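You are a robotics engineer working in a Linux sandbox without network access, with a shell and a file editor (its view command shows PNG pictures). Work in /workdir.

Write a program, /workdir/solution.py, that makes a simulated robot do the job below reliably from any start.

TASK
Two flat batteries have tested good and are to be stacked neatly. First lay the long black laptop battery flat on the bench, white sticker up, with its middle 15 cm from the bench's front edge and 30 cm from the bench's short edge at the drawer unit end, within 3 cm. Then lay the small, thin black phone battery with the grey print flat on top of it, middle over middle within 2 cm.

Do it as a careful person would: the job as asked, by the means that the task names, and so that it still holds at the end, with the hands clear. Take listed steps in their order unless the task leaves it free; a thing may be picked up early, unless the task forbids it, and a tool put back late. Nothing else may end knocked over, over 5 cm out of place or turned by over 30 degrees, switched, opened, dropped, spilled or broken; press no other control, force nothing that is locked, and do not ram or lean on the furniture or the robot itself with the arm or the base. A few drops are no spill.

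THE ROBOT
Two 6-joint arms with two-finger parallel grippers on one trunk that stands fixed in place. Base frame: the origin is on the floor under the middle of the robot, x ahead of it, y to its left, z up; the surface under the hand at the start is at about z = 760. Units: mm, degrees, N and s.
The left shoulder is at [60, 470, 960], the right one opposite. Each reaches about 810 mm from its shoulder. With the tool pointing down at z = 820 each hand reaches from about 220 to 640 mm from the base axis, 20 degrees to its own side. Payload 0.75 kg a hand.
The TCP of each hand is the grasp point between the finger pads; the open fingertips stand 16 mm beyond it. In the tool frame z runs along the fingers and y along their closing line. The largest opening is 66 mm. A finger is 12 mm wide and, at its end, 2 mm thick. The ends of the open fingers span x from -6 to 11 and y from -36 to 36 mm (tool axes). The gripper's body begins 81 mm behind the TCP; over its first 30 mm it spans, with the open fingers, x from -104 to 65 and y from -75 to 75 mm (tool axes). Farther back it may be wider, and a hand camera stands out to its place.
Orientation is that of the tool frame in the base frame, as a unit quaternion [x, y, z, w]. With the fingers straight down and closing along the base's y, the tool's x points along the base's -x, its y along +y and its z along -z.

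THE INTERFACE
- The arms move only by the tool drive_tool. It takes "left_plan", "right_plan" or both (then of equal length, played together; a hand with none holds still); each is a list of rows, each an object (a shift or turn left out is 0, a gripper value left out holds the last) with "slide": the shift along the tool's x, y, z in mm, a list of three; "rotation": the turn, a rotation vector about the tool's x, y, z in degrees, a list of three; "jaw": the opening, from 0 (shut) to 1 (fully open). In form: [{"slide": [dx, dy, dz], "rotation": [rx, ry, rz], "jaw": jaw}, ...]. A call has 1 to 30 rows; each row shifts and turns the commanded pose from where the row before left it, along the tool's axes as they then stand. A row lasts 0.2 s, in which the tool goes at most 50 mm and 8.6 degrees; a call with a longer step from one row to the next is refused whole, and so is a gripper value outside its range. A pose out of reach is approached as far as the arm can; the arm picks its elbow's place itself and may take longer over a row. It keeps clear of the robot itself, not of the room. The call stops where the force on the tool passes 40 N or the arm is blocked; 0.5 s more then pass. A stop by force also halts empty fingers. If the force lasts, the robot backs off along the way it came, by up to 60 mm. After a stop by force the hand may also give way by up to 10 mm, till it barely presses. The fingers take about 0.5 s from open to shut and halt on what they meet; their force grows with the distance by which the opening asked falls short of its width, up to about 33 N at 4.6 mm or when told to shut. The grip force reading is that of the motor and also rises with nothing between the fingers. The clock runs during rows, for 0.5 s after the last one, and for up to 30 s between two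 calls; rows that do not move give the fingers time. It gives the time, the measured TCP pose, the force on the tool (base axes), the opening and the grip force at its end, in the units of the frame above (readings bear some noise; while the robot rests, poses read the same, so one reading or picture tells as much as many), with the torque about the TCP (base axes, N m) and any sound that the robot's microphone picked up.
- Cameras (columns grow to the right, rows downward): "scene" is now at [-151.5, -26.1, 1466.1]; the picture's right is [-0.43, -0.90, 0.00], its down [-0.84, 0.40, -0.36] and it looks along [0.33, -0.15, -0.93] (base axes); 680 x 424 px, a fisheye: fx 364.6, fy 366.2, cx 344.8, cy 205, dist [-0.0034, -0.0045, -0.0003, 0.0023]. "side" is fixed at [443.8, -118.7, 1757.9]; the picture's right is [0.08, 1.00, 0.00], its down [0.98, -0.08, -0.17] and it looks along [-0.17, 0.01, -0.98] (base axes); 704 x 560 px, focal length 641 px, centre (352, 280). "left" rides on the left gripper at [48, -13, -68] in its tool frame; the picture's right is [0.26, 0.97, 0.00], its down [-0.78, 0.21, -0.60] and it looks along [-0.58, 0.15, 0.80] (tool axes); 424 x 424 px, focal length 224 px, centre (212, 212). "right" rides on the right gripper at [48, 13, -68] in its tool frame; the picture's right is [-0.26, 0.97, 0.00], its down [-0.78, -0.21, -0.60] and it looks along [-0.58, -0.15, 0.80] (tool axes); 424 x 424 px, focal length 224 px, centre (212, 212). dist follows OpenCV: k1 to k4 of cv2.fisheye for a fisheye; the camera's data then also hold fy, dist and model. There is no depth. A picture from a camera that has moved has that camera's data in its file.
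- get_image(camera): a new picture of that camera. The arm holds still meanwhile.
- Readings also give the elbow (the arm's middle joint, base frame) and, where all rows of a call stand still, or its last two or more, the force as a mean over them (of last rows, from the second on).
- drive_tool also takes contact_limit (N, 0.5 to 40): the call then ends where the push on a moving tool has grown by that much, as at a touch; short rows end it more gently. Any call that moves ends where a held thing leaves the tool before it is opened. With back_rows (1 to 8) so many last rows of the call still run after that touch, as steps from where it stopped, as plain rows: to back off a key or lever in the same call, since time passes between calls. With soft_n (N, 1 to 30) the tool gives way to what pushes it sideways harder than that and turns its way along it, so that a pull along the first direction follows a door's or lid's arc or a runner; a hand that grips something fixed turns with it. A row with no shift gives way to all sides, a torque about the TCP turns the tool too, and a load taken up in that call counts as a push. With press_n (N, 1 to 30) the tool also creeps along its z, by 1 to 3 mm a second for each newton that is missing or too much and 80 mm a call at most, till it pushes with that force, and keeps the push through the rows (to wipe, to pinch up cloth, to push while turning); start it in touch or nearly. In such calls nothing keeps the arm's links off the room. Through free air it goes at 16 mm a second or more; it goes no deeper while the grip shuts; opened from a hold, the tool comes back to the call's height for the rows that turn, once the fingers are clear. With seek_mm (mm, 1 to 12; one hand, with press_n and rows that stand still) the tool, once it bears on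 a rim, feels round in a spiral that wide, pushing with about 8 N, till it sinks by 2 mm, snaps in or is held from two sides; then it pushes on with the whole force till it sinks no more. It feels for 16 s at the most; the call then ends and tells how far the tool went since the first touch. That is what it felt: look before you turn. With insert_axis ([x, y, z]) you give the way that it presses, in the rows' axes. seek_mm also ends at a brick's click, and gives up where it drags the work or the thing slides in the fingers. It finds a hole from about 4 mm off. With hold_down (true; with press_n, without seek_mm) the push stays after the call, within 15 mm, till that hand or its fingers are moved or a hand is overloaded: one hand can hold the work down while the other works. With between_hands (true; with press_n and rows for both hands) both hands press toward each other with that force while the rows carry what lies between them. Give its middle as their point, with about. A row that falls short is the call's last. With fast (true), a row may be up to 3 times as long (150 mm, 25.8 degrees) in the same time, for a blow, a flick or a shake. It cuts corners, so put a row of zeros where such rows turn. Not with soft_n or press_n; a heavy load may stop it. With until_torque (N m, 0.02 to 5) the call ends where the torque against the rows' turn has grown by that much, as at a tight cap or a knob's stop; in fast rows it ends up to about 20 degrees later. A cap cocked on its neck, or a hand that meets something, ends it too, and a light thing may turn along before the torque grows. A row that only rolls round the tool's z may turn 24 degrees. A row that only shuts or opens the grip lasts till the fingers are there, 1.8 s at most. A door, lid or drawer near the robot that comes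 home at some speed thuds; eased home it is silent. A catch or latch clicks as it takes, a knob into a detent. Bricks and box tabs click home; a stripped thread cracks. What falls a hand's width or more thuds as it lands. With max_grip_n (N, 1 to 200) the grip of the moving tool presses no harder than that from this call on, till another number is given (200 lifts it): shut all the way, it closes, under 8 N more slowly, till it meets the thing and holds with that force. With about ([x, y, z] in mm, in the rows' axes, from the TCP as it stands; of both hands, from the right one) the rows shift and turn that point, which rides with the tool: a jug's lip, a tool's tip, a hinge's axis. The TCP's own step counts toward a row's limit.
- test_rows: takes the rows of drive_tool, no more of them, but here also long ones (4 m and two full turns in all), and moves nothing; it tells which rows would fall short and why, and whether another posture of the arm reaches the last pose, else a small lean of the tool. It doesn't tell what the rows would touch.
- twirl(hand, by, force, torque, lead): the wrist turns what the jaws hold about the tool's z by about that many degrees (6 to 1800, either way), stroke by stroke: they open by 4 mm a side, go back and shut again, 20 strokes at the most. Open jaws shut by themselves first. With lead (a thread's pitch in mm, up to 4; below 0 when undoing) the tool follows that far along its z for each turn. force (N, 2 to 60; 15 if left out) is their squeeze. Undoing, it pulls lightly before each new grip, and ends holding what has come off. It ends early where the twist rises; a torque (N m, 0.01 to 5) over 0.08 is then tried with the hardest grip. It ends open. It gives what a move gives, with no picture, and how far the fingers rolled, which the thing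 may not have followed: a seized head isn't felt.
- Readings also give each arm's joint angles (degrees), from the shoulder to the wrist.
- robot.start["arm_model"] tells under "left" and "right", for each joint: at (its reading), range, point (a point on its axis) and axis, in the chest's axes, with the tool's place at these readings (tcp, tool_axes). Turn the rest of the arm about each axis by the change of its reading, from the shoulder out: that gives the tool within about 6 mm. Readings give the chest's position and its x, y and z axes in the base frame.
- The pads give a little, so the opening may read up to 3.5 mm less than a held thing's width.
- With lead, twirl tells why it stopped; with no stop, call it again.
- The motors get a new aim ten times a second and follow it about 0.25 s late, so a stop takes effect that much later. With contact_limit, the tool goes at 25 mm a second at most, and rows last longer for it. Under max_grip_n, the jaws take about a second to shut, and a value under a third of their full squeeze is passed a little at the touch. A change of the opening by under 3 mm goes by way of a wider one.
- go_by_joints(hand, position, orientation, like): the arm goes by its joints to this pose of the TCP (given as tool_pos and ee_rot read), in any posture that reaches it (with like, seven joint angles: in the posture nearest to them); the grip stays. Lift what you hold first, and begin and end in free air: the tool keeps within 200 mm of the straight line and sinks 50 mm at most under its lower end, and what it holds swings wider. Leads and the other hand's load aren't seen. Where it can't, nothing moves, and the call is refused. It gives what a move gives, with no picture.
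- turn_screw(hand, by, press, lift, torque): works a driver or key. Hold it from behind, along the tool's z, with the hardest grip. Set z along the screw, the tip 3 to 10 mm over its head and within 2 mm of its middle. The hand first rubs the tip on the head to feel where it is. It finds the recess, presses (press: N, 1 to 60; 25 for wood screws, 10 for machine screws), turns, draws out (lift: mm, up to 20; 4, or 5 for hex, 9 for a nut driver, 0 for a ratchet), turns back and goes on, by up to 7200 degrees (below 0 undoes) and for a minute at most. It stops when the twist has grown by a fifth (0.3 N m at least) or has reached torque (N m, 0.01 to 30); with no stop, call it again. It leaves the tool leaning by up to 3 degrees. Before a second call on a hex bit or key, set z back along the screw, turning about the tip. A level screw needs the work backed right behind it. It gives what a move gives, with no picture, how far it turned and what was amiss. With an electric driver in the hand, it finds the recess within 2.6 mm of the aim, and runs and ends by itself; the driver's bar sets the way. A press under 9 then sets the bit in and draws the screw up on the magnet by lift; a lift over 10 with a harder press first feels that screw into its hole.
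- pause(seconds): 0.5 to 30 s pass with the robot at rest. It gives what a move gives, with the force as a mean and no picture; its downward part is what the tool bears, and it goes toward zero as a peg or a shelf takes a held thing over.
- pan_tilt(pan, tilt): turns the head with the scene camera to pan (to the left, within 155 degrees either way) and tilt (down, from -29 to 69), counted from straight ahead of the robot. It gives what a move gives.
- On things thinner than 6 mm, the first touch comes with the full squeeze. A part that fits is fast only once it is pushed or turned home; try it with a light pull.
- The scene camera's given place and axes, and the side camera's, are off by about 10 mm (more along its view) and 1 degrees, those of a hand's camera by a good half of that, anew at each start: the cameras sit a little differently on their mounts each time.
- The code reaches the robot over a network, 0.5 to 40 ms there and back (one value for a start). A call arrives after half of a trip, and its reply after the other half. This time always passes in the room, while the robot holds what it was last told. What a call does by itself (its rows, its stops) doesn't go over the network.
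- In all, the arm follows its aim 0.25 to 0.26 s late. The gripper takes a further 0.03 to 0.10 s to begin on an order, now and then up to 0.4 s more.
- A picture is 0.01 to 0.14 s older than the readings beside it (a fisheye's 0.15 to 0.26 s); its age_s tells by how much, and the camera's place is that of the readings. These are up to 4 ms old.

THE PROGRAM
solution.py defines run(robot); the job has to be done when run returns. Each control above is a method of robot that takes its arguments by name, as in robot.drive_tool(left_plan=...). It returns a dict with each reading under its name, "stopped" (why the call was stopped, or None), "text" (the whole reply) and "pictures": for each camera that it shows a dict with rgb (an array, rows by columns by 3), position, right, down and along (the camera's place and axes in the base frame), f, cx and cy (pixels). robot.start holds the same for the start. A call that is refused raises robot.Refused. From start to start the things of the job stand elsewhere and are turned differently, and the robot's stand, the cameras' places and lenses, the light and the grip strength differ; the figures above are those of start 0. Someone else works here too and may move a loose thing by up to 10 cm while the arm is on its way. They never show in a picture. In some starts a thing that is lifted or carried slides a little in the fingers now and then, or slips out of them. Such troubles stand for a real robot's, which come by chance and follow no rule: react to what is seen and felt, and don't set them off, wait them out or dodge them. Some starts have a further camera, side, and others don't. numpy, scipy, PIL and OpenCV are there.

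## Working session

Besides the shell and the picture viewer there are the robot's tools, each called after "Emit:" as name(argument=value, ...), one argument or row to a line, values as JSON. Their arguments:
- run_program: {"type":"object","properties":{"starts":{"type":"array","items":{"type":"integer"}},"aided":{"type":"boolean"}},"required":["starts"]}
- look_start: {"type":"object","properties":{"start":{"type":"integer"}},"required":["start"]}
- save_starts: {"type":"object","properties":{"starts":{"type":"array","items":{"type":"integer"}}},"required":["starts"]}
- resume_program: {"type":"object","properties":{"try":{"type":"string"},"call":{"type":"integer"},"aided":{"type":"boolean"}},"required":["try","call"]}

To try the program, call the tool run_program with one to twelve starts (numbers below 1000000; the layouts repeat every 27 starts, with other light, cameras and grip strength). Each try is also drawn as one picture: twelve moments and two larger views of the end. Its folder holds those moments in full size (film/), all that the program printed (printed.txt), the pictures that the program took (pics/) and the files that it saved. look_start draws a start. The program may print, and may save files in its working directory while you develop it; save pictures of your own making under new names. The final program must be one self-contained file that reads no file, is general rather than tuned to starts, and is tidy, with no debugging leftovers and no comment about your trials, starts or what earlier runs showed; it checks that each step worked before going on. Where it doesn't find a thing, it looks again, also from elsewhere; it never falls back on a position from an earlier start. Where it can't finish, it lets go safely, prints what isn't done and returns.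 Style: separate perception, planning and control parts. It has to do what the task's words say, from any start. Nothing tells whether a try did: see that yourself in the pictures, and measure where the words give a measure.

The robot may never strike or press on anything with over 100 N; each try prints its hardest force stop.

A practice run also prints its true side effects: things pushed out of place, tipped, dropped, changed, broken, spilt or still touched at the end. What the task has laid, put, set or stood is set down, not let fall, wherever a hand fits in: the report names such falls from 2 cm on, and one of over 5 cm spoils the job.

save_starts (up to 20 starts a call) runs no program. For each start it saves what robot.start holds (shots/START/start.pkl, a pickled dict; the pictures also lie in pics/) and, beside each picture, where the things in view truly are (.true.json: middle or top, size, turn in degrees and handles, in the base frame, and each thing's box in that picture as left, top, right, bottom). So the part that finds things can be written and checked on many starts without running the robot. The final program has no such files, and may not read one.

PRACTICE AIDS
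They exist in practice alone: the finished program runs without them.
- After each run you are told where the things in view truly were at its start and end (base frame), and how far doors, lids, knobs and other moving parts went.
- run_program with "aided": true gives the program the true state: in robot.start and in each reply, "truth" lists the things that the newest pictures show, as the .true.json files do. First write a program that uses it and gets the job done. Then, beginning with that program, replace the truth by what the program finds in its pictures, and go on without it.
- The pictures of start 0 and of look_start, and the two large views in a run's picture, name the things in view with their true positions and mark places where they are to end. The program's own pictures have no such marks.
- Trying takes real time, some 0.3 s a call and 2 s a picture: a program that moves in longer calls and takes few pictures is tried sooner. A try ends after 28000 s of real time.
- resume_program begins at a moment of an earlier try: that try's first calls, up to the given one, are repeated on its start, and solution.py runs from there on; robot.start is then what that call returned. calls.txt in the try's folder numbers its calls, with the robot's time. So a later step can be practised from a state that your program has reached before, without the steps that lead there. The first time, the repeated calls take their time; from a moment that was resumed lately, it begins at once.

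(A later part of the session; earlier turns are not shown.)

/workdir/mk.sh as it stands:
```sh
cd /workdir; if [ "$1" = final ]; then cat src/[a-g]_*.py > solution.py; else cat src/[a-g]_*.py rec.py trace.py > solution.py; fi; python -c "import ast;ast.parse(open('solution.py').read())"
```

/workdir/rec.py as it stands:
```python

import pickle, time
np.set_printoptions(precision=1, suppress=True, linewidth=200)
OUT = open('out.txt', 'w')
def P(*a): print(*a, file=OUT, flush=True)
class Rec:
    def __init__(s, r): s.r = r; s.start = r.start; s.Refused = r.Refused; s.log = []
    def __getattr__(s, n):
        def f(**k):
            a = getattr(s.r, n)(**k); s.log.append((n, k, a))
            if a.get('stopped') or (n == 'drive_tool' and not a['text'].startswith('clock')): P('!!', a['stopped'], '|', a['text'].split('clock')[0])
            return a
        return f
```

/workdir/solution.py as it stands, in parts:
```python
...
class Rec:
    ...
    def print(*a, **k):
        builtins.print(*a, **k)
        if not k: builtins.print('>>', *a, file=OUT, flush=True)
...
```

Emit:
run_program(
  starts=[9,10,14,15,18,20,21,22,24,29],
  aided=true,
)

```text
start 9: the program ran to its end; ended at 268 s after 170 calls; force stops 0; side effects: none; picture: runs/016_start9/film.png
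truly, at the start (base frame, mm): laptop battery middle [573.0, -201.0, 768.0], turned -135.0 degrees; bench end top [537.0, -99.0, 760.0], turned -135.0 degrees; phone battery middle [638.0, 113.0, 762.0], turned 166.0 degrees; print key middle [514.0, -429.0, 831.0], slid to -0.0 (shut 0.0, open 2.0); second network plug middle [677.0, 16.0, 765.0], turned -135.0 degrees; first network plug middle [705.0, 45.0, 765.0], turned -135.0 degrees; blue patch lead middle [707.0, -38.0, 763.0]; label printer middle [561.0, -436.0, 802.0], turned -135.0 degrees; red test probe middle [675.0, -201.0, 765.0], turned -138.0 degrees; black test probe middle [690.0, -223.0, 765.0], turned -138.0 degrees; computer power button middle [667.0, -434.0, 796.0], slid to -0.0 (shut 0.0, open 2.0); black test lead middle [752.0, -203.0, 774.0]; black banana plug middle [771.0, -143.0, 795.0], turned 149.0 degrees
truly, at the end (base frame, mm): laptop battery middle [508.0, -52.0, 768.0], turned -140.0 degrees; bench end top [537.0, -99.0, 760.0], turned -135.0 degrees; phone battery middle [508.0, -54.0, 778.0], turned 131.0 degrees
truly, parts that move: print key slides from 0 (shut) to 2 (open) mm: -0 at the start, -0 to -0 on the way, -0 at the end; computer power button slides from 0 (shut) to 2 (open) mm: -0 at the start, -0 to -0 on the way, -0 at the end; meter dial turns from -60 (shut) to 60 (open) degrees: -60 at the start, -60 to -60 on the way, -60 at the end; top drawer slides from 0 (shut) to 400 (open) mm: 0 at the start, 0 to 0 on the way, 0 at the end; cable test key slides from 0 (shut) to 2 (open) mm: -0 at the start, -0 to -0 on the way, -0 at the end; second network plug latch slides from 0 (shut) to 1 (open) mm: -0 at the start, -0 to -0 on the way, -0 at the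 end; mouse main button slides from 0 (shut) to 1 (open) mm: -0 at the start, -0 to -0 on the way, -0 at the end; first network plug latch slides from 0 (shut) to 1 (open) mm: -0 at the start, -0 to -0 on the way, -0 at the end
Setback: the phone battery slipped out of the fingers.
Done: the laptop battery lies 148 mm from the front edge and 290 mm from the short edge, with the phone battery 2 mm off its middle.

start 10: the program ran to its end; ended at 181 s after 122 calls; force stops 0; side effects: none; picture: runs/016_start10/film.png
truly, at the start (base frame, mm): laptop battery middle [482.0, -198.0, 768.0], turned -90.0 degrees; bench end top [400.0, -140.0, 760.0], turned -90.0 degrees; phone battery middle [320.0, 55.0, 762.0], turned -11.0 degrees; second network plug middle [417.0, 40.0, 765.0], turned -90.0 degrees; first network plug middle [417.0, 80.0, 765.0], turned -90.0 degrees; blue patch lead middle [477.0, 23.0, 763.0]; blue memory bundle middle [506.0, 161.0, 785.0], turned -114.0 degrees; black banana plug middle [596.0, -7.0, 795.0], turned -166.0 degrees; meter dial middle [604.0, 38.0, 800.0], turned to -60.0 degrees (shut -60.0, open 60.0); green memory bundle middle [520.0, 185.0, 770.0], turned -126.0 degrees; cable test key middle [562.0, 156.0, 785.0], slid to -0.0 (shut 0.0, open 2.0); red test lead middle [588.0, 104.0, 788.0]; clear memory tray middle [522.0, 183.0, 768.0], turned -126.0 degrees; multimeter middle [602.0, 44.0, 778.0], turned -166.0 degrees; red test probe middle [569.0, -115.0, 765.0], turned -93.0 degrees; cable tester middle [586.0, 163.0, 772.0], turned -136.0 degrees
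truly, at the end (base frame, mm): laptop battery middle [357.0, -124.0, 768.0], turned -90.0 degrees; bench end top [400.0, -140.0, 760.0], turned -90.0 degrees; phone battery middle [358.0, -123.0, 778.0], turned 91.0 degrees; monitor panel middle [747.0, 407.0, 950.0], turned to -0.0 degrees (shut 0.0, open 15.0); print key middle [617.0, -390.0, 831.0], slid to -0.0 (shut 0.0, open 2.0)
truly, parts that move: meter dial turns from -60 (shut) to 60 (open) degrees: -60 at the start, -60 to -60 on the way, -60 at the end; cable test key slides from 0 (shut) to 2 (open) mm: -0 at the start, -0 to -0 on the way, -0 at the end; print key slides from 0 (shut) to 2 (open) mm: -0 at the start, -0 to -0 on the way, -0 at the end; monitor panel turns from 0 (shut) to 15 (open) degrees: -0 at the start, -0 to -0 on the way, -0 at the end; computer power button slides from 0 (shut) to 2 (open) mm: -0 at the start, -0 to -0 on the way, -0 at the end; first network plug latch slides from 0 (shut) to 1 (open) mm: -0 at the start, -0 to -0 on the way, -0 at the end
Done: the laptop battery lies 155 mm from the front edge and 292 mm from the short edge, with the phone battery 3 mm off its middle.

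start 14: the program ran to its end; ended at 230 s after 136 calls; force stops 0; side effects: none; picture: runs/016_start14/film.png
truly, at the start (base frame, mm): laptop battery middle [467.0, -88.0, 768.0], turned -90.0 degrees; bench end top [400.0, -40.0, 760.0], turned -90.0 degrees; phone battery middle [309.0, 180.0, 762.0], turned -131.0 degrees; first network plug middle [417.0, 180.0, 765.0], turned -90.0 degrees; second network plug middle [417.0, 140.0, 765.0], turned -90.0 degrees; blue memory bundle middle [506.0, 261.0, 785.0], turned -114.0 degrees; print key middle [617.0, -290.0, 831.0], slid to -0.0 (shut 0.0, open 2.0); blue patch lead middle [477.0, 123.0, 763.0]; green memory bundle middle [520.0, 285.0, 770.0], turned -126.0 degrees; cable test key middle [562.0, 256.0, 785.0], slid to -0.0 (shut 0.0, open 2.0); clear memory tray middle [523.0, 283.0, 768.0], turned -126.0 degrees; red test lead middle [588.0, 204.0, 788.0]; computer mouse middle [499.0, 372.0, 774.0], turned -102.0 degrees; meter dial middle [604.0, 138.0, 800.0], turned to -60.0 degrees (shut -60.0, open 60.0); red test probe middle [569.0, -15.0, 765.0], turned -93.0 degrees; mouse main button middle [492.0, 401.0, 779.0], slid to -0.0 (shut 0.0, open 1.0)
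truly, at the end (base frame, mm): laptop battery middle [351.0, -16.0, 768.0], turned -92.0 degrees; bench end top [400.0, -40.0, 760.0], turned -90.0 degrees; phone battery middle [351.0, -19.0, 778.0], turned -91.0 degrees; monitor panel middle [747.0, 507.0, 950.0], turned to -0.0 degrees (shut 0.0, open 15.0)
truly, parts that move: print key slides from 0 (shut) to 2 (open) mm: -0 at the start, -0 to -0 on the way, -0 at the end; cable test key slides from 0 (shut) to 2 (open) mm: -0 at the start, -0 to -0 on the way, -0 at the end; meter dial turns from -60 (shut) to 60 (open) degrees: -60 at the start, -60 to -60 on the way, -60 at the end; mouse main button slides from 0 (shut) to 1 (open) mm: -0 at the start, -0 to -0 on the way, -0 at the end; monitor panel turns from 0 (shut) to 15 (open) degrees: -0 at the start, -0 to -0 on the way, -0 at the end; computer power button slides from 0 (shut) to 2 (open) mm: -0 at the start, -0 to -0 on the way, -0 at the end; second network plug latch slides from 0 (shut) to 1 (open) mm: -0 at the start, -0 to -0 on the way, -0 at the end; first network plug latch slides from 0 (shut) to 1 (open) mm: -0 at the start, -0 to -0 on the way, -0 at the end
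Setback: the laptop battery was not where it had been seen.
Done: the laptop battery lies 150 mm from the front edge and 300 mm from the short edge, with the phone battery 2 mm off its middle.

start 15: the program ran to its end; ended at 214 s after 141 calls; force stops 0; side effects: none; picture: runs/016_start15/film.png
truly, at the start (base frame, mm): laptop battery middle [483.0, -200.0, 768.0], turned -90.0 degrees; bench end top [400.0, -140.0, 760.0], turned -90.0 degrees; phone battery middle [292.0, 112.0, 762.0], turned -83.0 degrees; print key middle [617.0, -390.0, 831.0], slid to -0.0 (shut 0.0, open 2.0); second network plug middle [417.0, 40.0, 765.0], turned -90.0 degrees; first network plug middle [417.0, 80.0, 765.0], turned -90.0 degrees; label printer middle [655.0, -362.0, 802.0], turned -90.0 degrees; blue patch lead middle [477.0, 23.0, 763.0]; blue memory bundle middle [506.0, 161.0, 785.0], turned -114.0 degrees; computer power button middle [728.0, -285.0, 796.0], slid to -0.0 (shut 0.0, open 2.0); green memory bundle middle [520.0, 185.0, 770.0], turned -126.0 degrees; red test probe middle [569.0, -115.0, 765.0], turned -93.0 degrees; clear memory tray middle [522.0, 183.0, 768.0], turned -126.0 degrees; cable test key middle [562.0, 156.0, 785.0], slid to -0.0 (shut 0.0, open 2.0); black test probe middle [595.0, -120.0, 765.0], turned -93.0 degrees; red test lead middle [588.0, 104.0, 788.0]
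truly, at the end (base frame, mm): laptop battery middle [353.0, -115.0, 768.0], turned -88.0 degrees; bench end top [400.0, -140.0, 760.0], turned -90.0 degrees; phone battery middle [354.0, -116.0, 778.0], turned -88.0 degrees; monitor panel middle [747.0, 407.0, 950.0], turned to -0.0 degrees (shut 0.0, open 15.0); ashtray collar middle [670.0, 439.0, 847.0], turned -102.0 degrees
truly, parts that move: print key slides from 0 (shut) to 2 (open) mm: -0 at the start, -0 to -0 on the way, -0 at the end; computer power button slides from 0 (shut) to 2 (open) mm: -0 at the start, -0 to -0 on the way, -0 at the end; cable test key slides from 0 (shut) to 2 (open) mm: -0 at the start, -0 to -0 on the way, -0 at the end; monitor panel turns from 0 (shut) to 15 (open) degrees: -0 at the start, -0 to -0 on the way, -0 at the end; meter dial turns from -60 (shut) to 60 (open) degrees: -60 at the start, -60 to -60 on the way, -60 at the end; mouse main button slides from 0 (shut) to 1 (open) mm: -0 at the start, -0 to -0 on the way, -0 at the end; mouse wheel turns from 0 (shut) to 360 (open) degrees: 0 at the start, 0 to 0 on the way, 0 at the end; mouse menu button slides from 0 (shut) to 1 (open) mm: -0 at the start, -0 to -0 on the way, -0 at the end
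Setback: the laptop battery was not where it had been seen.
Done: the laptop battery lies 150 mm from the front edge and 302 mm from the short edge, with the phone battery 1 mm off its middle.

start 18: the program ran to its end; ended at 193 s after 121 calls; force stops 0; side effects: none; picture: runs/016_start18/film.png
truly, at the start (base frame, mm): laptop battery middle [461.0, -88.0, 768.0], turned -90.0 degrees; bench end top [400.0, -40.0, 760.0], turned -90.0 degrees; phone battery middle [309.0, 157.0, 762.0], turned 73.0 degrees; blue memory bundle middle [506.0, 261.0, 785.0], turned -114.0 degrees; first network plug latch middle [409.0, 180.0, 770.0], slid to -0.0 (shut 0.0, open 1.0); first network plug middle [417.0, 180.0, 765.0], turned -90.0 degrees; second network plug latch middle [409.0, 140.0, 770.0], slid to -0.0 (shut 0.0, open 1.0); green memory bundle middle [520.0, 285.0, 770.0], turned -126.0 degrees; second network plug middle [417.0, 140.0, 765.0], turned -90.0 degrees; cable test key middle [562.0, 256.0, 785.0], slid to -0.0 (shut 0.0, open 2.0); clear memory tray middle [523.0, 283.0, 768.0], turned -126.0 degrees; blue patch lead middle [477.0, 123.0, 763.0]; red test lead middle [588.0, 204.0, 788.0]; computer mouse middle [499.0, 372.0, 774.0], turned -102.0 degrees; cable tester middle [586.0, 263.0, 772.0], turned -136.0 degrees; mouse main button middle [492.0, 401.0, 779.0], slid to -0.0 (shut 0.0, open 1.0)
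truly, at the end (base frame, mm): laptop battery middle [354.0, -28.0, 768.0], turned -93.0 degrees; bench end top [400.0, -40.0, 760.0], turned -90.0 degrees; phone battery middle [354.0, -31.0, 778.0], turned 87.0 degrees; monitor panel middle [747.0, 507.0, 950.0], turned to -0.0 degrees (shut 0.0, open 15.0)
truly, parts that move: first network plug latch slides from 0 (shut) to 1 (open) mm: -0 at the start, -0 to -0 on the way, -0 at the end; second network plug latch slides from 0 (shut) to 1 (open) mm: -0 at the start, -0 to -0 on the way, -0 at the end; cable test key slides from 0 (shut) to 2 (open) mm: -0 at the start, -0 to -0 on the way, -0 at the end; mouse main button slides from 0 (shut) to 1 (open) mm: -0 at the start, -0 to -0 on the way, -0 at the end; print key slides from 0 (shut) to 2 (open) mm: -0 at the start, -0 to -0 on the way, -0 at the end; monitor panel turns from 0 (shut) to 15 (open) degrees: -0 at the start, -0 to -0 on the way, -0 at the end; computer power button slides from 0 (shut) to 2 (open) mm: -0 at the start, -0 to -0 on the way, -0 at the end; meter dial turns from -60 (shut) to 60 (open) degrees: -60 at the start, -60 to -60 on the way, -60 at the end
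Done: the laptop battery lies 150 mm from the front edge and 290 mm from the short edge, with the phone battery 3 mm off its middle.

start 20: the program ran to its end; ended at 196 s after 127 calls; force stops 0; side effects: none; picture: runs/016_start20/film.png
truly, at the start (base frame, mm): laptop battery middle [552.0, -196.0, 768.0], turned -135.0 degrees; bench end top [537.0, -99.0, 760.0], turned -135.0 degrees; phone battery middle [612.0, 143.0, 762.0], turned -178.0 degrees; print key middle [514.0, -429.0, 831.0], slid to -0.0 (shut 0.0, open 2.0); label printer middle [561.0, -436.0, 802.0], turned -135.0 degrees; red test probe middle [675.0, -201.0, 765.0], turned -138.0 degrees; black test probe middle [690.0, -223.0, 765.0], turned -138.0 degrees; computer power button middle [667.0, -434.0, 796.0], slid to -0.0 (shut 0.0, open 2.0); black test lead middle [752.0, -203.0, 774.0]; blue patch lead middle [707.0, -38.0, 763.0]; second network plug middle [677.0, 16.0, 765.0], turned -135.0 degrees; usb stick middle [752.0, -433.0, 832.0], turned -135.0 degrees; meter dial middle [808.0, -117.0, 800.0], turned to -60.0 degrees (shut -60.0, open 60.0); white tablet cable usb plug middle [809.0, -230.0, 764.0], turned -120.0 degrees; mini computer middle [764.0, -445.0, 789.0], turned -135.0 degrees; first network plug middle [705.0, 45.0, 765.0], turned -135.0 degrees
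truly, at the end (base frame, mm): laptop battery middle [519.0, -48.0, 768.0], turned -134.0 degrees; bench end top [537.0, -99.0, 760.0], turned -135.0 degrees; phone battery middle [519.0, -50.0, 778.0], turned 137.0 degrees; print key middle [514.0, -429.0, 831.0], slid to -0.0 (shut 0.0, open 2.0)
truly, parts that move: print key slides from 0 (shut) to 2 (open) mm: -0 at the start, -0 to -0 on the way, -0 at the end; computer power button slides from 0 (shut) to 2 (open) mm: -0 at the start, -0 to -0 on the way, -0 at the end; meter dial turns from -60 (shut) to 60 (open) degrees: -60 at the start, -60 to -60 on the way, -60 at the end; top drawer slides from 0 (shut) to 400 (open) mm: 0 at the start, 0 to 0 on the way, 0 at the end; cable test key slides from 0 (shut) to 2 (open) mm: -0 at the start, -0 to -0 on the way, -0 at the end; mouse main button slides from 0 (shut) to 1 (open) mm: -0 at the start, -0 to -0 on the way, -0 at the end; first network plug latch slides from 0 (shut) to 1 (open) mm: -0 at the start, -0 to -0 on the way, -0 at the end; second network plug latch slides from 0 (shut) to 1 (open) mm: -0 at the start, -0 to -0 on the way, -0 at the end
Done: the laptop battery lies 150 mm from the front edge and 300 mm from the short edge, with the phone battery 2 mm off its middle.

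start 21: the program ran to its end; ended at 192 s after 121 calls; force stops 0; side effects: none; picture: runs/016_start21/film.png
truly, at the start (base frame, mm): laptop battery middle [563.0, -174.0, 768.0], turned -135.0 degrees; bench end top [537.0, -99.0, 760.0], turned -135.0 degrees; phone battery middle [630.0, 110.0, 762.0], turned 1.0 degrees; print key middle [514.0, -429.0, 831.0], slid to -0.0 (shut 0.0, open 2.0); label printer middle [561.0, -436.0, 802.0], turned -135.0 degrees; red test probe middle [675.0, -201.0, 765.0], turned -138.0 degrees; black test probe middle [690.0, -223.0, 765.0], turned -138.0 degrees; computer power button middle [667.0, -434.0, 796.0], slid to -0.0 (shut 0.0, open 2.0); second network plug middle [677.0, 16.0, 765.0], turned -135.0 degrees
truly, at the end (base frame, mm): laptop battery middle [513.0, -51.0, 768.0], turned -135.0 degrees; bench end top [537.0, -99.0, 760.0], turned -135.0 degrees; phone battery middle [514.0, -55.0, 778.0], turned -44.0 degrees; print key middle [514.0, -429.0, 831.0], slid to -0.0 (shut 0.0, open 2.0)
truly, parts that move: print key slides from 0 (shut) to 2 (open) mm: -0 at the start, -0 to -0 on the way, -0 at the end; computer power button slides from 0 (shut) to 2 (open) mm: -0 at the start, -0 to -0 on the way, -0 at the end; meter dial turns from -60 (shut) to 60 (open) degrees: -60 at the start, -60 to -60 on the way, -60 at the end; top drawer slides from 0 (shut) to 400 (open) mm: 0 at the start, 0 to 0 on the way, 0 at the end; cable test key slides from 0 (shut) to 2 (open) mm: -0 at the start, -0 to -0 on the way, -0 at the end; second network plug latch slides from 0 (shut) to 1 (open) mm: -0 at the start, -0 to -0 on the way, -0 at the end; first network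 plug latch slides from 0 (shut) to 1 (open) mm: -0 at the start, -0 to -0 on the way, -0 at the end; mouse main button slides from 0 (shut) to 1 (open) mm: -0 at the start, -0 to -0 on the way, -0 at the end
Done: the laptop battery lies 155 mm from the front edge and 293 mm from the short edge, with the phone battery 3 mm off its middle.

start 22: the program ran to its end; ended at 203 s after 129 calls; force stops 0; side effects: none; picture: runs/016_start22/film.png
truly, at the start (base frame, mm): laptop battery middle [578.0, -192.0, 768.0], turned -135.0 degrees; bench end top [537.0, -99.0, 760.0], turned -135.0 degrees; phone battery middle [626.0, 113.0, 762.0], turned -33.0 degrees; print key middle [514.0, -429.0, 831.0], slid to -0.0 (shut 0.0, open 2.0); label printer middle [561.0, -436.0, 802.0], turned -135.0 degrees; red test probe middle [675.0, -201.0, 765.0], turned -138.0 degrees; black test probe middle [690.0, -223.0, 765.0], turned -138.0 degrees; computer power button middle [667.0, -434.0, 796.0], slid to -0.0 (shut 0.0, open 2.0); blue patch lead middle [707.0, -38.0, 763.0]; second network plug middle [677.0, 16.0, 765.0], turned -135.0 degrees; black test lead middle [752.0, -203.0, 774.0]; black banana plug middle [771.0, -143.0, 795.0], turned 149.0 degrees
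truly, at the end (base frame, mm): laptop battery middle [518.0, -50.0, 768.0], turned -134.0 degrees; bench end top [537.0, -99.0, 760.0], turned -135.0 degrees; phone battery middle [518.0, -52.0, 778.0], turned -44.0 degrees; print key middle [514.0, -429.0, 831.0], slid to -0.0 (shut 0.0, open 2.0)
truly, parts that move: print key slides from 0 (shut) to 2 (open) mm: -0 at the start, -0 to -0 on the way, -0 at the end; computer power button slides from 0 (shut) to 2 (open) mm: -0 at the start, -0 to -0 on the way, -0 at the end; meter dial turns from -60 (shut) to 60 (open) degrees: -60 at the start, -60 to -60 on the way, -60 at the end; top drawer slides from 0 (shut) to 400 (open) mm: 0 at the start, 0 to 0 on the way, 0 at the end; cable test key slides from 0 (shut) to 2 (open) mm: -0 at the start, -0 to -0 on the way, -0 at the end; second network plug latch slides from 0 (shut) to 1 (open) mm: -0 at the start, -0 to -0 on the way, -0 at the end; mouse main button slides from 0 (shut) to 1 (open) mm: -0 at the start, -0 to -0 on the way, -0 at the end
Done: the laptop battery lies 152 mm from the front edge and 300 mm from the short edge, with the phone battery 2 mm off its middle.

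start 24: the program ran to its end; ended at 220 s after 139 calls; force stops 0; side effects: none; picture: runs/016_start24/film.png
truly, at the start (base frame, mm): laptop battery middle [472.0, -189.0, 768.0], turned -90.0 degrees; bench end top [400.0, -140.0, 760.0], turned -90.0 degrees; phone battery middle [291.0, 114.0, 762.0], turned 97.0 degrees; first network plug middle [417.0, 80.0, 765.0], turned -90.0 degrees; second network plug middle [417.0, 40.0, 765.0], turned -90.0 degrees; blue memory bundle middle [506.0, 161.0, 785.0], turned -114.0 degrees; blue patch lead middle [477.0, 23.0, 763.0]; green memory bundle middle [520.0, 185.0, 770.0], turned -126.0 degrees; clear memory tray middle [522.0, 183.0, 768.0], turned -126.0 degrees; cable test key middle [562.0, 156.0, 785.0], slid to -0.0 (shut 0.0, open 2.0); red test probe middle [569.0, -115.0, 765.0], turned -93.0 degrees; computer mouse middle [499.0, 272.0, 774.0], turned -102.0 degrees; red test lead middle [588.0, 104.0, 788.0]; mouse main button middle [492.0, 301.0, 779.0], slid to -0.0 (shut 0.0, open 1.0); black test probe middle [595.0, -120.0, 765.0], turned -93.0 degrees; meter dial middle [604.0, 38.0, 800.0], turned to -60.0 degrees (shut -60.0, open 60.0)
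truly, at the end (base frame, mm): laptop battery middle [354.0, -117.0, 768.0], turned -91.0 degrees; bench end top [400.0, -140.0, 760.0], turned -90.0 degrees; phone battery middle [355.0, -117.0, 778.0], turned 90.0 degrees; monitor panel middle [747.0, 407.0, 950.0], turned to -0.0 degrees (shut 0.0, open 15.0); print key middle [617.0, -390.0, 831.0], slid to -0.0 (shut 0.0, open 2.0); ashtray collar middle [670.0, 439.0, 847.0], turned -102.0 degrees
truly, parts that move: cable test key slides from 0 (shut) to 2 (open) mm: -0 at the start, -0 to -0 on the way, -0 at the end; mouse main button slides from 0 (shut) to 1 (open) mm: -0 at the start, -0 to -0 on the way, -0 at the end; meter dial turns from -60 (shut) to 60 (open) degrees: -60 at the start, -60 to -60 on the way, -60 at the end; print key slides from 0 (shut) to 2 (open) mm: -0 at the start, -0 to -0 on the way, -0 at the end; monitor panel turns from 0 (shut) to 15 (open) degrees: -0 at the start, -0 to -0 on the way, -0 at the end; computer power button slides from 0 (shut) to 2 (open) mm: -0 at the start, -0 to -0 on the way, -0 at the end; mouse menu button slides from 0 (shut) to 1 (open) mm: -0 at the start, -0 to -0 on the way, -0 at the end
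Setback: the laptop battery was not where it had been seen.
Done: the laptop battery lies 152 mm from the front edge and 300 mm from the short edge, with the phone battery 1 mm off its middle.

start 29: the program ran to its end; ended at 256 s after 166 calls; force stops 0; side effects: none; picture: runs/016_start29/film.png
truly, at the start (base frame, mm): laptop battery middle [520.0, -159.0, 768.0], turned -90.0 degrees; bench end top [450.0, -90.0, 760.0], turned -90.0 degrees; phone battery middle [355.0, 133.0, 762.0], turned -107.0 degrees; second network plug middle [467.0, 90.0, 765.0], turned -90.0 degrees; first network plug middle [467.0, 130.0, 765.0], turned -90.0 degrees; print key middle [667.0, -340.0, 831.0], slid to -0.0 (shut 0.0, open 2.0); blue patch lead middle [527.0, 73.0, 763.0]; label printer middle [705.0, -312.0, 802.0], turned -90.0 degrees; blue memory bundle middle [556.0, 212.0, 785.0], turned -114.0 degrees; red test probe middle [619.0, -65.0, 765.0], turned -93.0 degrees; black test probe middle [645.0, -70.0, 765.0], turned -93.0 degrees; green memory bundle middle [570.0, 235.0, 770.0], turned -126.0 degrees; clear memory tray middle [572.0, 233.0, 768.0], turned -126.0 degrees; cable test key middle [612.0, 206.0, 785.0], slid to -0.0 (shut 0.0, open 2.0); red test lead middle [637.0, 154.0, 788.0]; meter dial middle [654.0, 88.0, 800.0], turned to -60.0 degrees (shut -60.0, open 60.0)
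truly, at the end (base frame, mm): laptop battery middle [410.0, -67.0, 768.0], turned -88.0 degrees; bench end top [450.0, -90.0, 760.0], turned -90.0 degrees; phone battery middle [410.0, -68.0, 778.0], turned -87.0 degrees; monitor panel middle [796.0, 457.0, 950.0], turned to -0.0 degrees (shut 0.0, open 15.0)
truly, parts that move: print key slides from 0 (shut) to 2 (open) mm: -0 at the start, -0 to -0 on the way, -0 at the end; cable test key slides from 0 (shut) to 2 (open) mm: -0 at the start, -0 to -0 on the way, -0 at the end; meter dial turns from -60 (shut) to 60 (open) degrees: -60 at the start, -60 to -60 on the way, -60 at the end; computer power button slides from 0 (shut) to 2 (open) mm: -0 at the start, -0 to -0 on the way, -0 at the end; monitor panel turns from 0 (shut) to 15 (open) degrees: -0 at the start, -0 to -0 on the way, -0 at the end; top drawer slides from 0 (shut) to 400 (open) mm: 0 at the start, 0 to 0 on the way, 0 at the end; mouse main button slides from 0 (shut) to 1 (open) mm: -0 at the start, -0 to -0 on the way, -0 at the end; first network plug latch slides from 0 (shut) to 1 (open) mm: -0 at the start, -0 to -0 on the way, -0 at the end
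Setback: the laptop battery was not where it had been seen.
Setback: the laptop battery slipped out of the fingers.
Done: the laptop battery lies 155 mm from the front edge and 300 mm from the short edge, with the phone battery 1 mm off its middle.
```

```bash
cd /workdir; sh mk.sh final; wc -l solution.py; awk 'length>110{print FILENAME":"FNR": "length}' src/*.py; python - <<'E'
import ast,re,collections
s=open('/workdir/solution.py').read(); t=ast.parse(s)
names=[n.name for n in ast.walk(t) if isinstance(n,(ast.FunctionDef,ast.ClassDef))]+[x.id for n in t.body if isinstance(n,ast.Assign) for x in ast.walk(n.targets[0]) if isinstance(x,ast.Name)]+[a.asname or a.name for n in t.body if isinstance(n,(ast.Import,ast.ImportFrom)) for a in n.names]
print([n for n in set(names) if len(re.findall(r'\b'+n+r'\b',s))<2])
E
grep -n "open(\|truth\|start [0-9]\|pickle\|TODO" solution.py
```

```text
1374 solution.py
src/d_bench.py:72: 113
src/d_bench.py:110: 113
src/e_plan.py:74: 111
src/e_plan.py:82: 115
src/e_plan.py:174: 111
['__mul__']
```

View /workdir/runs/016_start9/film.png

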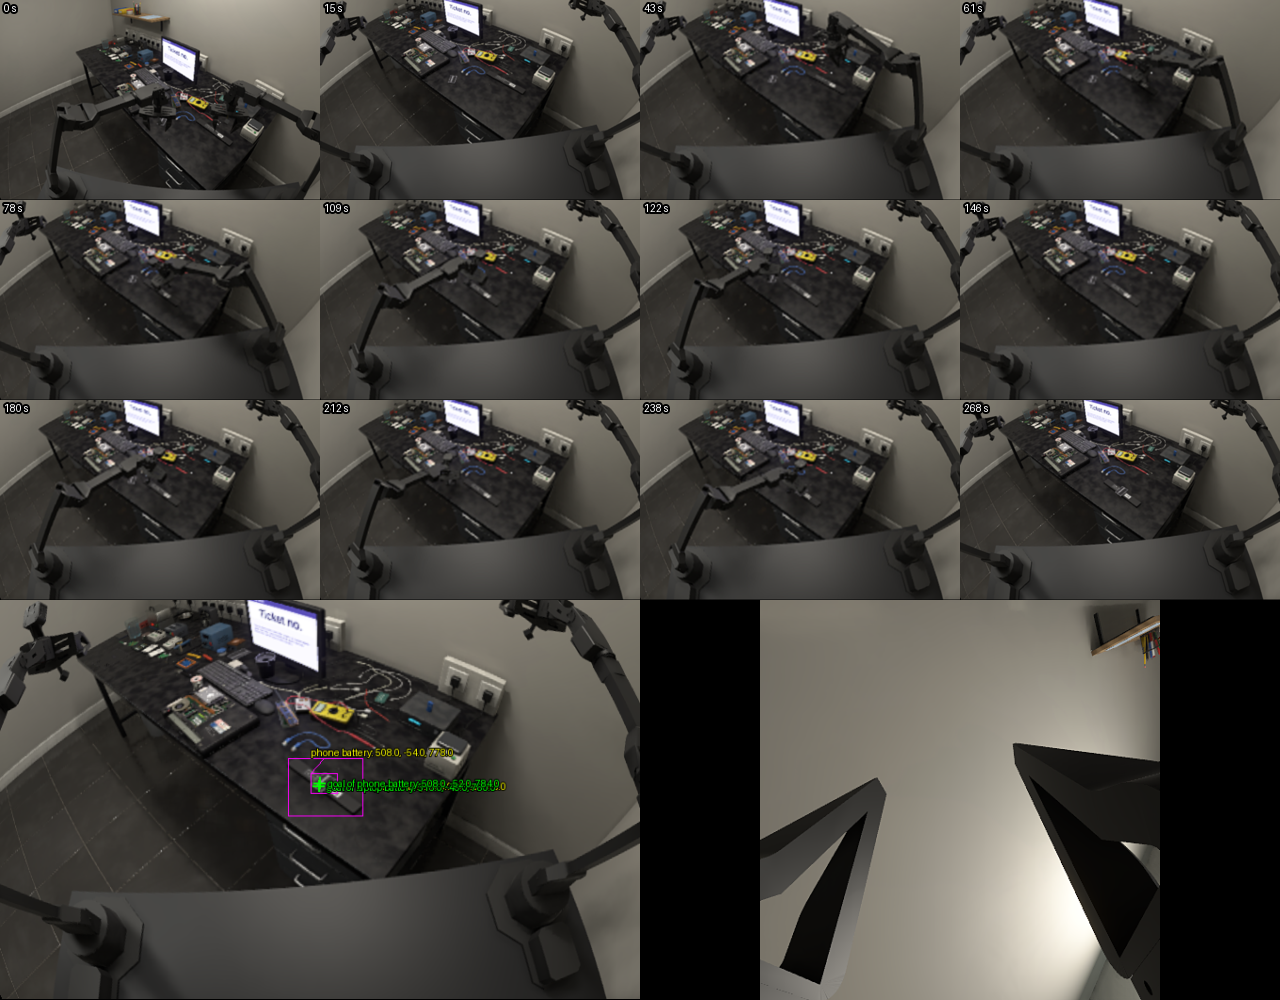

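```bash
cd /workdir && cat mk.sh && wc -l src/*.py && cat src/a_base.py src/b_view.py
```

```text
cd /workdir; if [ "$1" = final ]; then cat src/[a-g]_*.py > solution.py; else cat src/[a-g]_*.py rec.py trace.py > solution.py; fi; python -c "import ast;ast.parse(open('solution.py').read())"
  128 src/a_base.py
  171 src/b_view.py
  171 src/c_print.py
  211 src/d_bench.py
  211 src/e_plan.py
  282 src/f_arm.py
  200 src/g_job.py
 1374 total
"""Lay the laptop battery at its place on the bench, then stack the phone battery on it.

The program has four parts: perception (pictures to poses), planning (viewpoints, grips and
places), control (closed-loop arm moves) and the job, which looks, acts and looks again.
Lengths are in mm and angles in degrees, in the robot's base frame unless said otherwise.
"""
import contextlib
import copy
import itertools
from dataclasses import dataclass

import cv2
import numpy as np
from scipy.optimize import least_squares
from scipy.spatial.transform import Rotation

LAPTOP_PLACE = (150.0, 300.0)  # from the bench's front edge and from its short edge
BENCH_Z = 760.0
UP = np.array([0.0, 0.0, 1.0])
FULL_OPENING = 66.0
TIP = np.array([3.5, 0.0, 16.0])  # middle between the fingertips' ends, in the tool frame
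TIP_HALF_WIDTH = 4.8


@dataclass(frozen=True)
class Battery:
    """A battery's size and the print on its top face, in its own axes (x along its length)."""
    name: str
    size: tuple
    window: tuple  # x from, x to, y from, y to: the part of the face that is matched
    detail: tuple  # the same for the part without the boldest mark, which other things may mimic
    marks: tuple   # the same for each printed patch, and how much lighter it is


LAPTOP = Battery("laptop battery", (262.0, 37.0, 16.0), (-80, 80, -16, 17), (-85, 22, -20, 20), (
    (28.9, 64.7, -8.9, 10.0, 1.0), (32.6, 60.5, -3.9, 6.5, -0.45), (34.5, 60.3, -6.8, -4.3, -0.35),
    (-67.2, -39.7, 5.6, 10.3, 0.54), (-36.6, -18.0, 5.6, 10.3, 0.51), (-16.7, 5.9, 5.6, 10.3, 0.63),
    (7.8, 23.3, 5.7, 10.2, 0.62), (-66.9, -50.7, -3.4, 1.8, 0.35), (-48.8, -22.1, -3.1, 1.5, 0.44),
    (-20.4, -3.9, -3.1, 1.9, 0.42), (-67.3, -3.1, -9.9, -5.8, 0.25),
    (-34.1, -31.4, 14.8, 17.1, 0.76), (-20.4, -17.4, 15.9, 17.6, 0.98)))
PHONE = Battery("phone battery", (61.0, 43.0, 5.0), (-34, 34, -25, 25), (-40, 40, 4, 30), (
    (-30.5, 30.4, -21.4, 21.4, 1.0), (-28.2, 28.1, 0.0, 18.6, -0.84), (-28.1, 28.0, -19.4, -8.7, -0.84),
    (19.6, 27.6, -7.3, -1.3, -0.52), (-26.3, 16.4, -5.2, -3.1, 0.28), (-12.2, 25.1, -15.4, -13.0, 0.38)))


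class Setback(Exception):
    """A step did not work; the message says which."""


class NoGrip(Setback):
    """A battery cannot be gripped as it lies."""


# ======================================== Geometry ========================================

def wrap(angle, around=0.0):
    return (angle - around + 180) % 360 - 180 + around


def turn(angle):
    return Rotation.from_euler("z", angle, degrees=True)


def bearing(vector):
    return np.degrees(np.arctan2(vector[1], vector[0]))


def flat_distance(a, b):
    return np.hypot(*(a - b)[:2])


@dataclass(frozen=True)
class Pose:
    """A place and an orientation. A battery's pose is that of the middle of its top face."""
    p: np.ndarray
    r: Rotation

    def __mul__(self, other):
        return Pose(self.apply(other.p), self.r * other.r)

    def inv(self):
        return Pose(-self.r.inv().apply(self.p), self.r.inv())

    def apply(self, points):
        return self.p + np.asarray(points, float) @ self.r.as_matrix().T

    def shifted(self, shift):
        return Pose(self.p + shift, self.r)

    def at_height(self, z):
        return Pose(np.array([*self.p[:2], z]), self.r)

    def levelled(self):
        return Pose(self.p, turn(self.yaw))

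    @property
    def yaw(self):
        return bearing(self.r.apply([1, 0, 0]))

    @property
    def tilt(self):
        return np.degrees(np.arccos(np.clip(self.r.apply(UP)[2], -1, 1)))


FINGERS_DOWN = Rotation.from_matrix(np.diag([-1.0, 1.0, -1.0]))


def attitude(heading, lean=0.0, roll=0.0):
    """A hand whose camera looks along heading, with the fingers tipped that way by lean."""
    return Rotation.from_euler("ZXY", [heading, roll, -lean], degrees=True) * FINGERS_DOWN


def attitude_angles(rotation):
    heading, roll, back = (rotation * FINGERS_DOWN.inv()).as_euler("ZXY", degrees=True)
    return np.array([heading, -back, roll])


def box_corners(battery, margin=0.0):
    length, width, height = battery.size
    return np.array([[x * (length / 2 + margin), y * (width / 2 + margin), -z * height]
                     for z in (0, 1) for x, y in ((1, 1), (-1, 1), (-1, -1), (1, -1))])


def above_face(battery, pose, points, margin=0.0):
    """Whether points lie within the battery's outline, seen from above."""
    return (abs(pose.inv().apply(points)[..., :2]) < np.array(battery.size[:2]) / 2 + margin).all(-1)


# ======================================= Perception =======================================

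def camera_pose(picture):
    axes = np.array([picture[name] for name in ("right", "down", "along")]).T
    return Pose(np.array(picture["position"], float), Rotation.from_matrix(axes))


def blur(image, sigma):
    return cv2.GaussianBlur(image, (0, 0), sigma)


def sample(image, pixels):
    return cv2.remap(image, pixels.astype(np.float32), None, cv2.INTER_LINEAR,
                     borderMode=cv2.BORDER_REPLICATE)


class View:
    """A picture, its camera, and a mask of the pixels that nothing known hides."""

    def __init__(self, picture, pose=None):
        self.rgb = np.asarray(picture["rgb"], np.float32)
        self.grey = self.rgb.mean(axis=2)
        self.free = np.ones(self.grey.shape, np.uint8)
        self.pose = pose or camera_pose(picture)
        self.focal = np.array([picture["f"], picture.get("fy", picture["f"])])
        self.centre = np.array([picture["cx"], picture["cy"]]) - 0.5
        self.fisheye = picture["dist"] if picture.get("model") == "fisheye" else None

    def _bend(self, angle):
        return angle * np.polyval([*self.fisheye[::-1], 1], angle ** 2)

    def project(self, points):
        local = (points - self.pose.p) @ self.pose.r.as_matrix()
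        flat = local[..., :2] / np.maximum(local[..., 2:], 1.0)
        if self.fisheye is not None:
            radius = np.linalg.norm(flat, axis=-1, keepdims=True) + 1e-9
            flat = flat * self._bend(np.arctan(radius)) / radius
        return np.clip(self.centre + self.focal * flat, -2e4, 2e4)

    def rays(self, pixels):
        flat = (pixels - self.centre) / self.focal
        if self.fisheye is not None:
            radius = np.linalg.norm(flat, axis=-1, keepdims=True) + 1e-9
            angle = radius.copy()
            for _ in range(4):
                angle += radius - self._bend(angle)
            flat = flat * np.tan(angle) / radius
        return np.concatenate([flat, np.ones_like(flat[..., :1])], -1) @ self.pose.r.as_matrix().T

    def on_plane(self, rays, plane):
        """Where rays meet the xy plane of a pose, in that pose's x and y."""
        axes = plane.r.as_matrix()
        origin, rays = (self.pose.p - plane.p) @ axes, rays @ axes
        return origin[:2] - rays[..., :2] * origin[2] / np.minimum(rays[..., 2:], -1e-3)

    def shows(self, points):
        pixels = self.project(points).astype(np.float32).reshape(len(points), -1, 2)
        return cv2.remap(self.free, pixels, None, cv2.INTER_NEAREST).reshape(points.shape[:-1]) > 0

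    def placed(self, pose):
        other = copy.copy(self)
        other.pose = pose
        return other

    def hiding(self, pixels, margin=4):
        """This view without the convex hull of the pixels."""
        hidden = np.zeros_like(self.free)
        cv2.fillConvexPoly(hidden, cv2.convexHull(np.round(pixels).astype(np.int32)), 1)
        other = copy.copy(self)
        other.free = self.free & (1 - cv2.dilate(hidden, np.ones((2 * margin + 1,) * 2, np.uint8)))
        return other

    def hiding_battery(self, battery, pose):
        return self.hiding(self.project(pose.apply(box_corners(battery, 2.0))), 2)


def grid(middle, half, cell):
    """Points of a level square: rows run along y, columns along x."""
    steps = np.arange(-half, half + cell / 2, cell)
    return middle + np.stack(np.meshgrid(steps, steps, 0.0), -1)[:, :, 0]


def masked_blur(image, mask, sigma):
    weight = mask.astype(np.float32)
    return blur(image * weight, sigma) / (blur(weight, sigma) + 1e-3)


# ---- The fingers in their own hand's camera ----

def finger_edges(opening, side):
    """A finger's end, inner and outer edge as the hand's camera sees them, in the tool frame."""
    ends = np.array([[[8.2, 0.0, 16], [-1.3, 0.0, 16]],
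                     [[-1.3, 0.0, 16], [-19.1, 5.0, -34]],
                     [[14.6, 15.3, -14], [8.2, 3.1, 16]]])
    ends[..., 1] = side * (ends[..., 1] + opening / 2)
    return ends


def hide_fingers(view, tool, opening):
    for side in (-1, 1):
        _, inner, outer = view.project(tool.apply(finger_edges(opening, side)))
        view = view.hiding(np.array([*inner, *outer, inner[0] + 8 * (inner[1] - inner[0]),
                                     outer[1] + 12 * (outer[0] - outer[1])]))
    return view


class FingerOutline:
    """Points on the fingers' outline, to be matched to a picture of them against a light wall."""

    def __init__(self, view, opening):
        self.view = view
        self.image = blur(view.grey, 1.0)
        points, ways = [], []
        for side in (-1, 1):
            for (start, end), count in zip(finger_edges(opening, side), (5, 16, 16)):
                points += [start + (end - start) * (i + 0.5) / count for i in range(count)]
                ways += [side * (end - start) / 100] * count
        self.points, self.ways = np.array(points), np.array(ways)

    def drawn(self, mount, shift=0.0):
        """The outline's pixels and outward normals for a camera at mount + shift."""
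        view = self.view.placed(mount)
        pixels = view.project(self.points - shift)
        along = view.project(self.points + self.ways - shift) - pixels
        return pixels, along[..., ::-1] * [-1, 1] / np.linalg.norm(along, axis=-1, keepdims=True)

    def contrast(self, pixels, normals, span):
        inside = ((pixels > 3) & (pixels < np.array(self.image.shape[::-1]) - 4)).all(-1)
        return inside * abs(sample(self.image, pixels + span * normals)
                            - sample(self.image, pixels - span * normals))

    def found(self, mount):
        """The strongest edge near each outline point, and whether there is one."""
        pixels, normals = self.drawn(mount)
        tried = pixels[:, None] + normals[:, None] * np.linspace(-4, 4, 33)[:, None]
        contrast = self.contrast(tried, normals[:, None], 1.2)
        return tried[np.arange(len(tried)), contrast.argmax(1)], contrast.max(1) > 4


def refine_mount(outlines, given, shift):
    """The mount near given + shift that fits the outlines best, and the share of them it fits."""
    def mount(x):
        return Pose(given.p + x[:3], Rotation.from_rotvec(x[3:], degrees=True) * given.r)

    def misses(x):
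        parts = []
        for outline, (edge, clear) in zip(outlines, edges):
            pixels, normals = outline.drawn(mount(x))
            parts.append(((edge - pixels) * normals).sum(1)[clear])
        return np.concatenate(parts)

    error = np.r_[shift, 0, 0, 0]
    for _ in range(3):
        edges = [outline.found(mount(error)) for outline in outlines]
        error = least_squares(lambda x: np.r_[2 * misses(x), x[:3] / 6, x[3:] / 0.6],
                              error, loss="soft_l1").x
    return mount(error), (abs(misses(error)) < 1.0).sum() / sum(len(o.points) for o in outlines)


def calibrate_mount(outlines, given):
    """The camera's true pose in the tool frame, and the share of the outlines that it fits."""
    shifts = np.mgrid[-21:22:1.5, -12:13:1.5, -21:22:1.5].reshape(3, -1).T
    score = sum(np.tanh(o.contrast(*o.drawn(given, shifts[:, None]), 3.0) / 20).sum(1) for o in outlines)
    fits = []
    for _ in range(5):
        shift = shifts[score.argmax()]
        fits.append(refine_mount(outlines, given, shift))
        score[np.linalg.norm(shifts - shift, axis=1) < 4] = 0
    return max(fits, key=lambda fit: fit[1])
```

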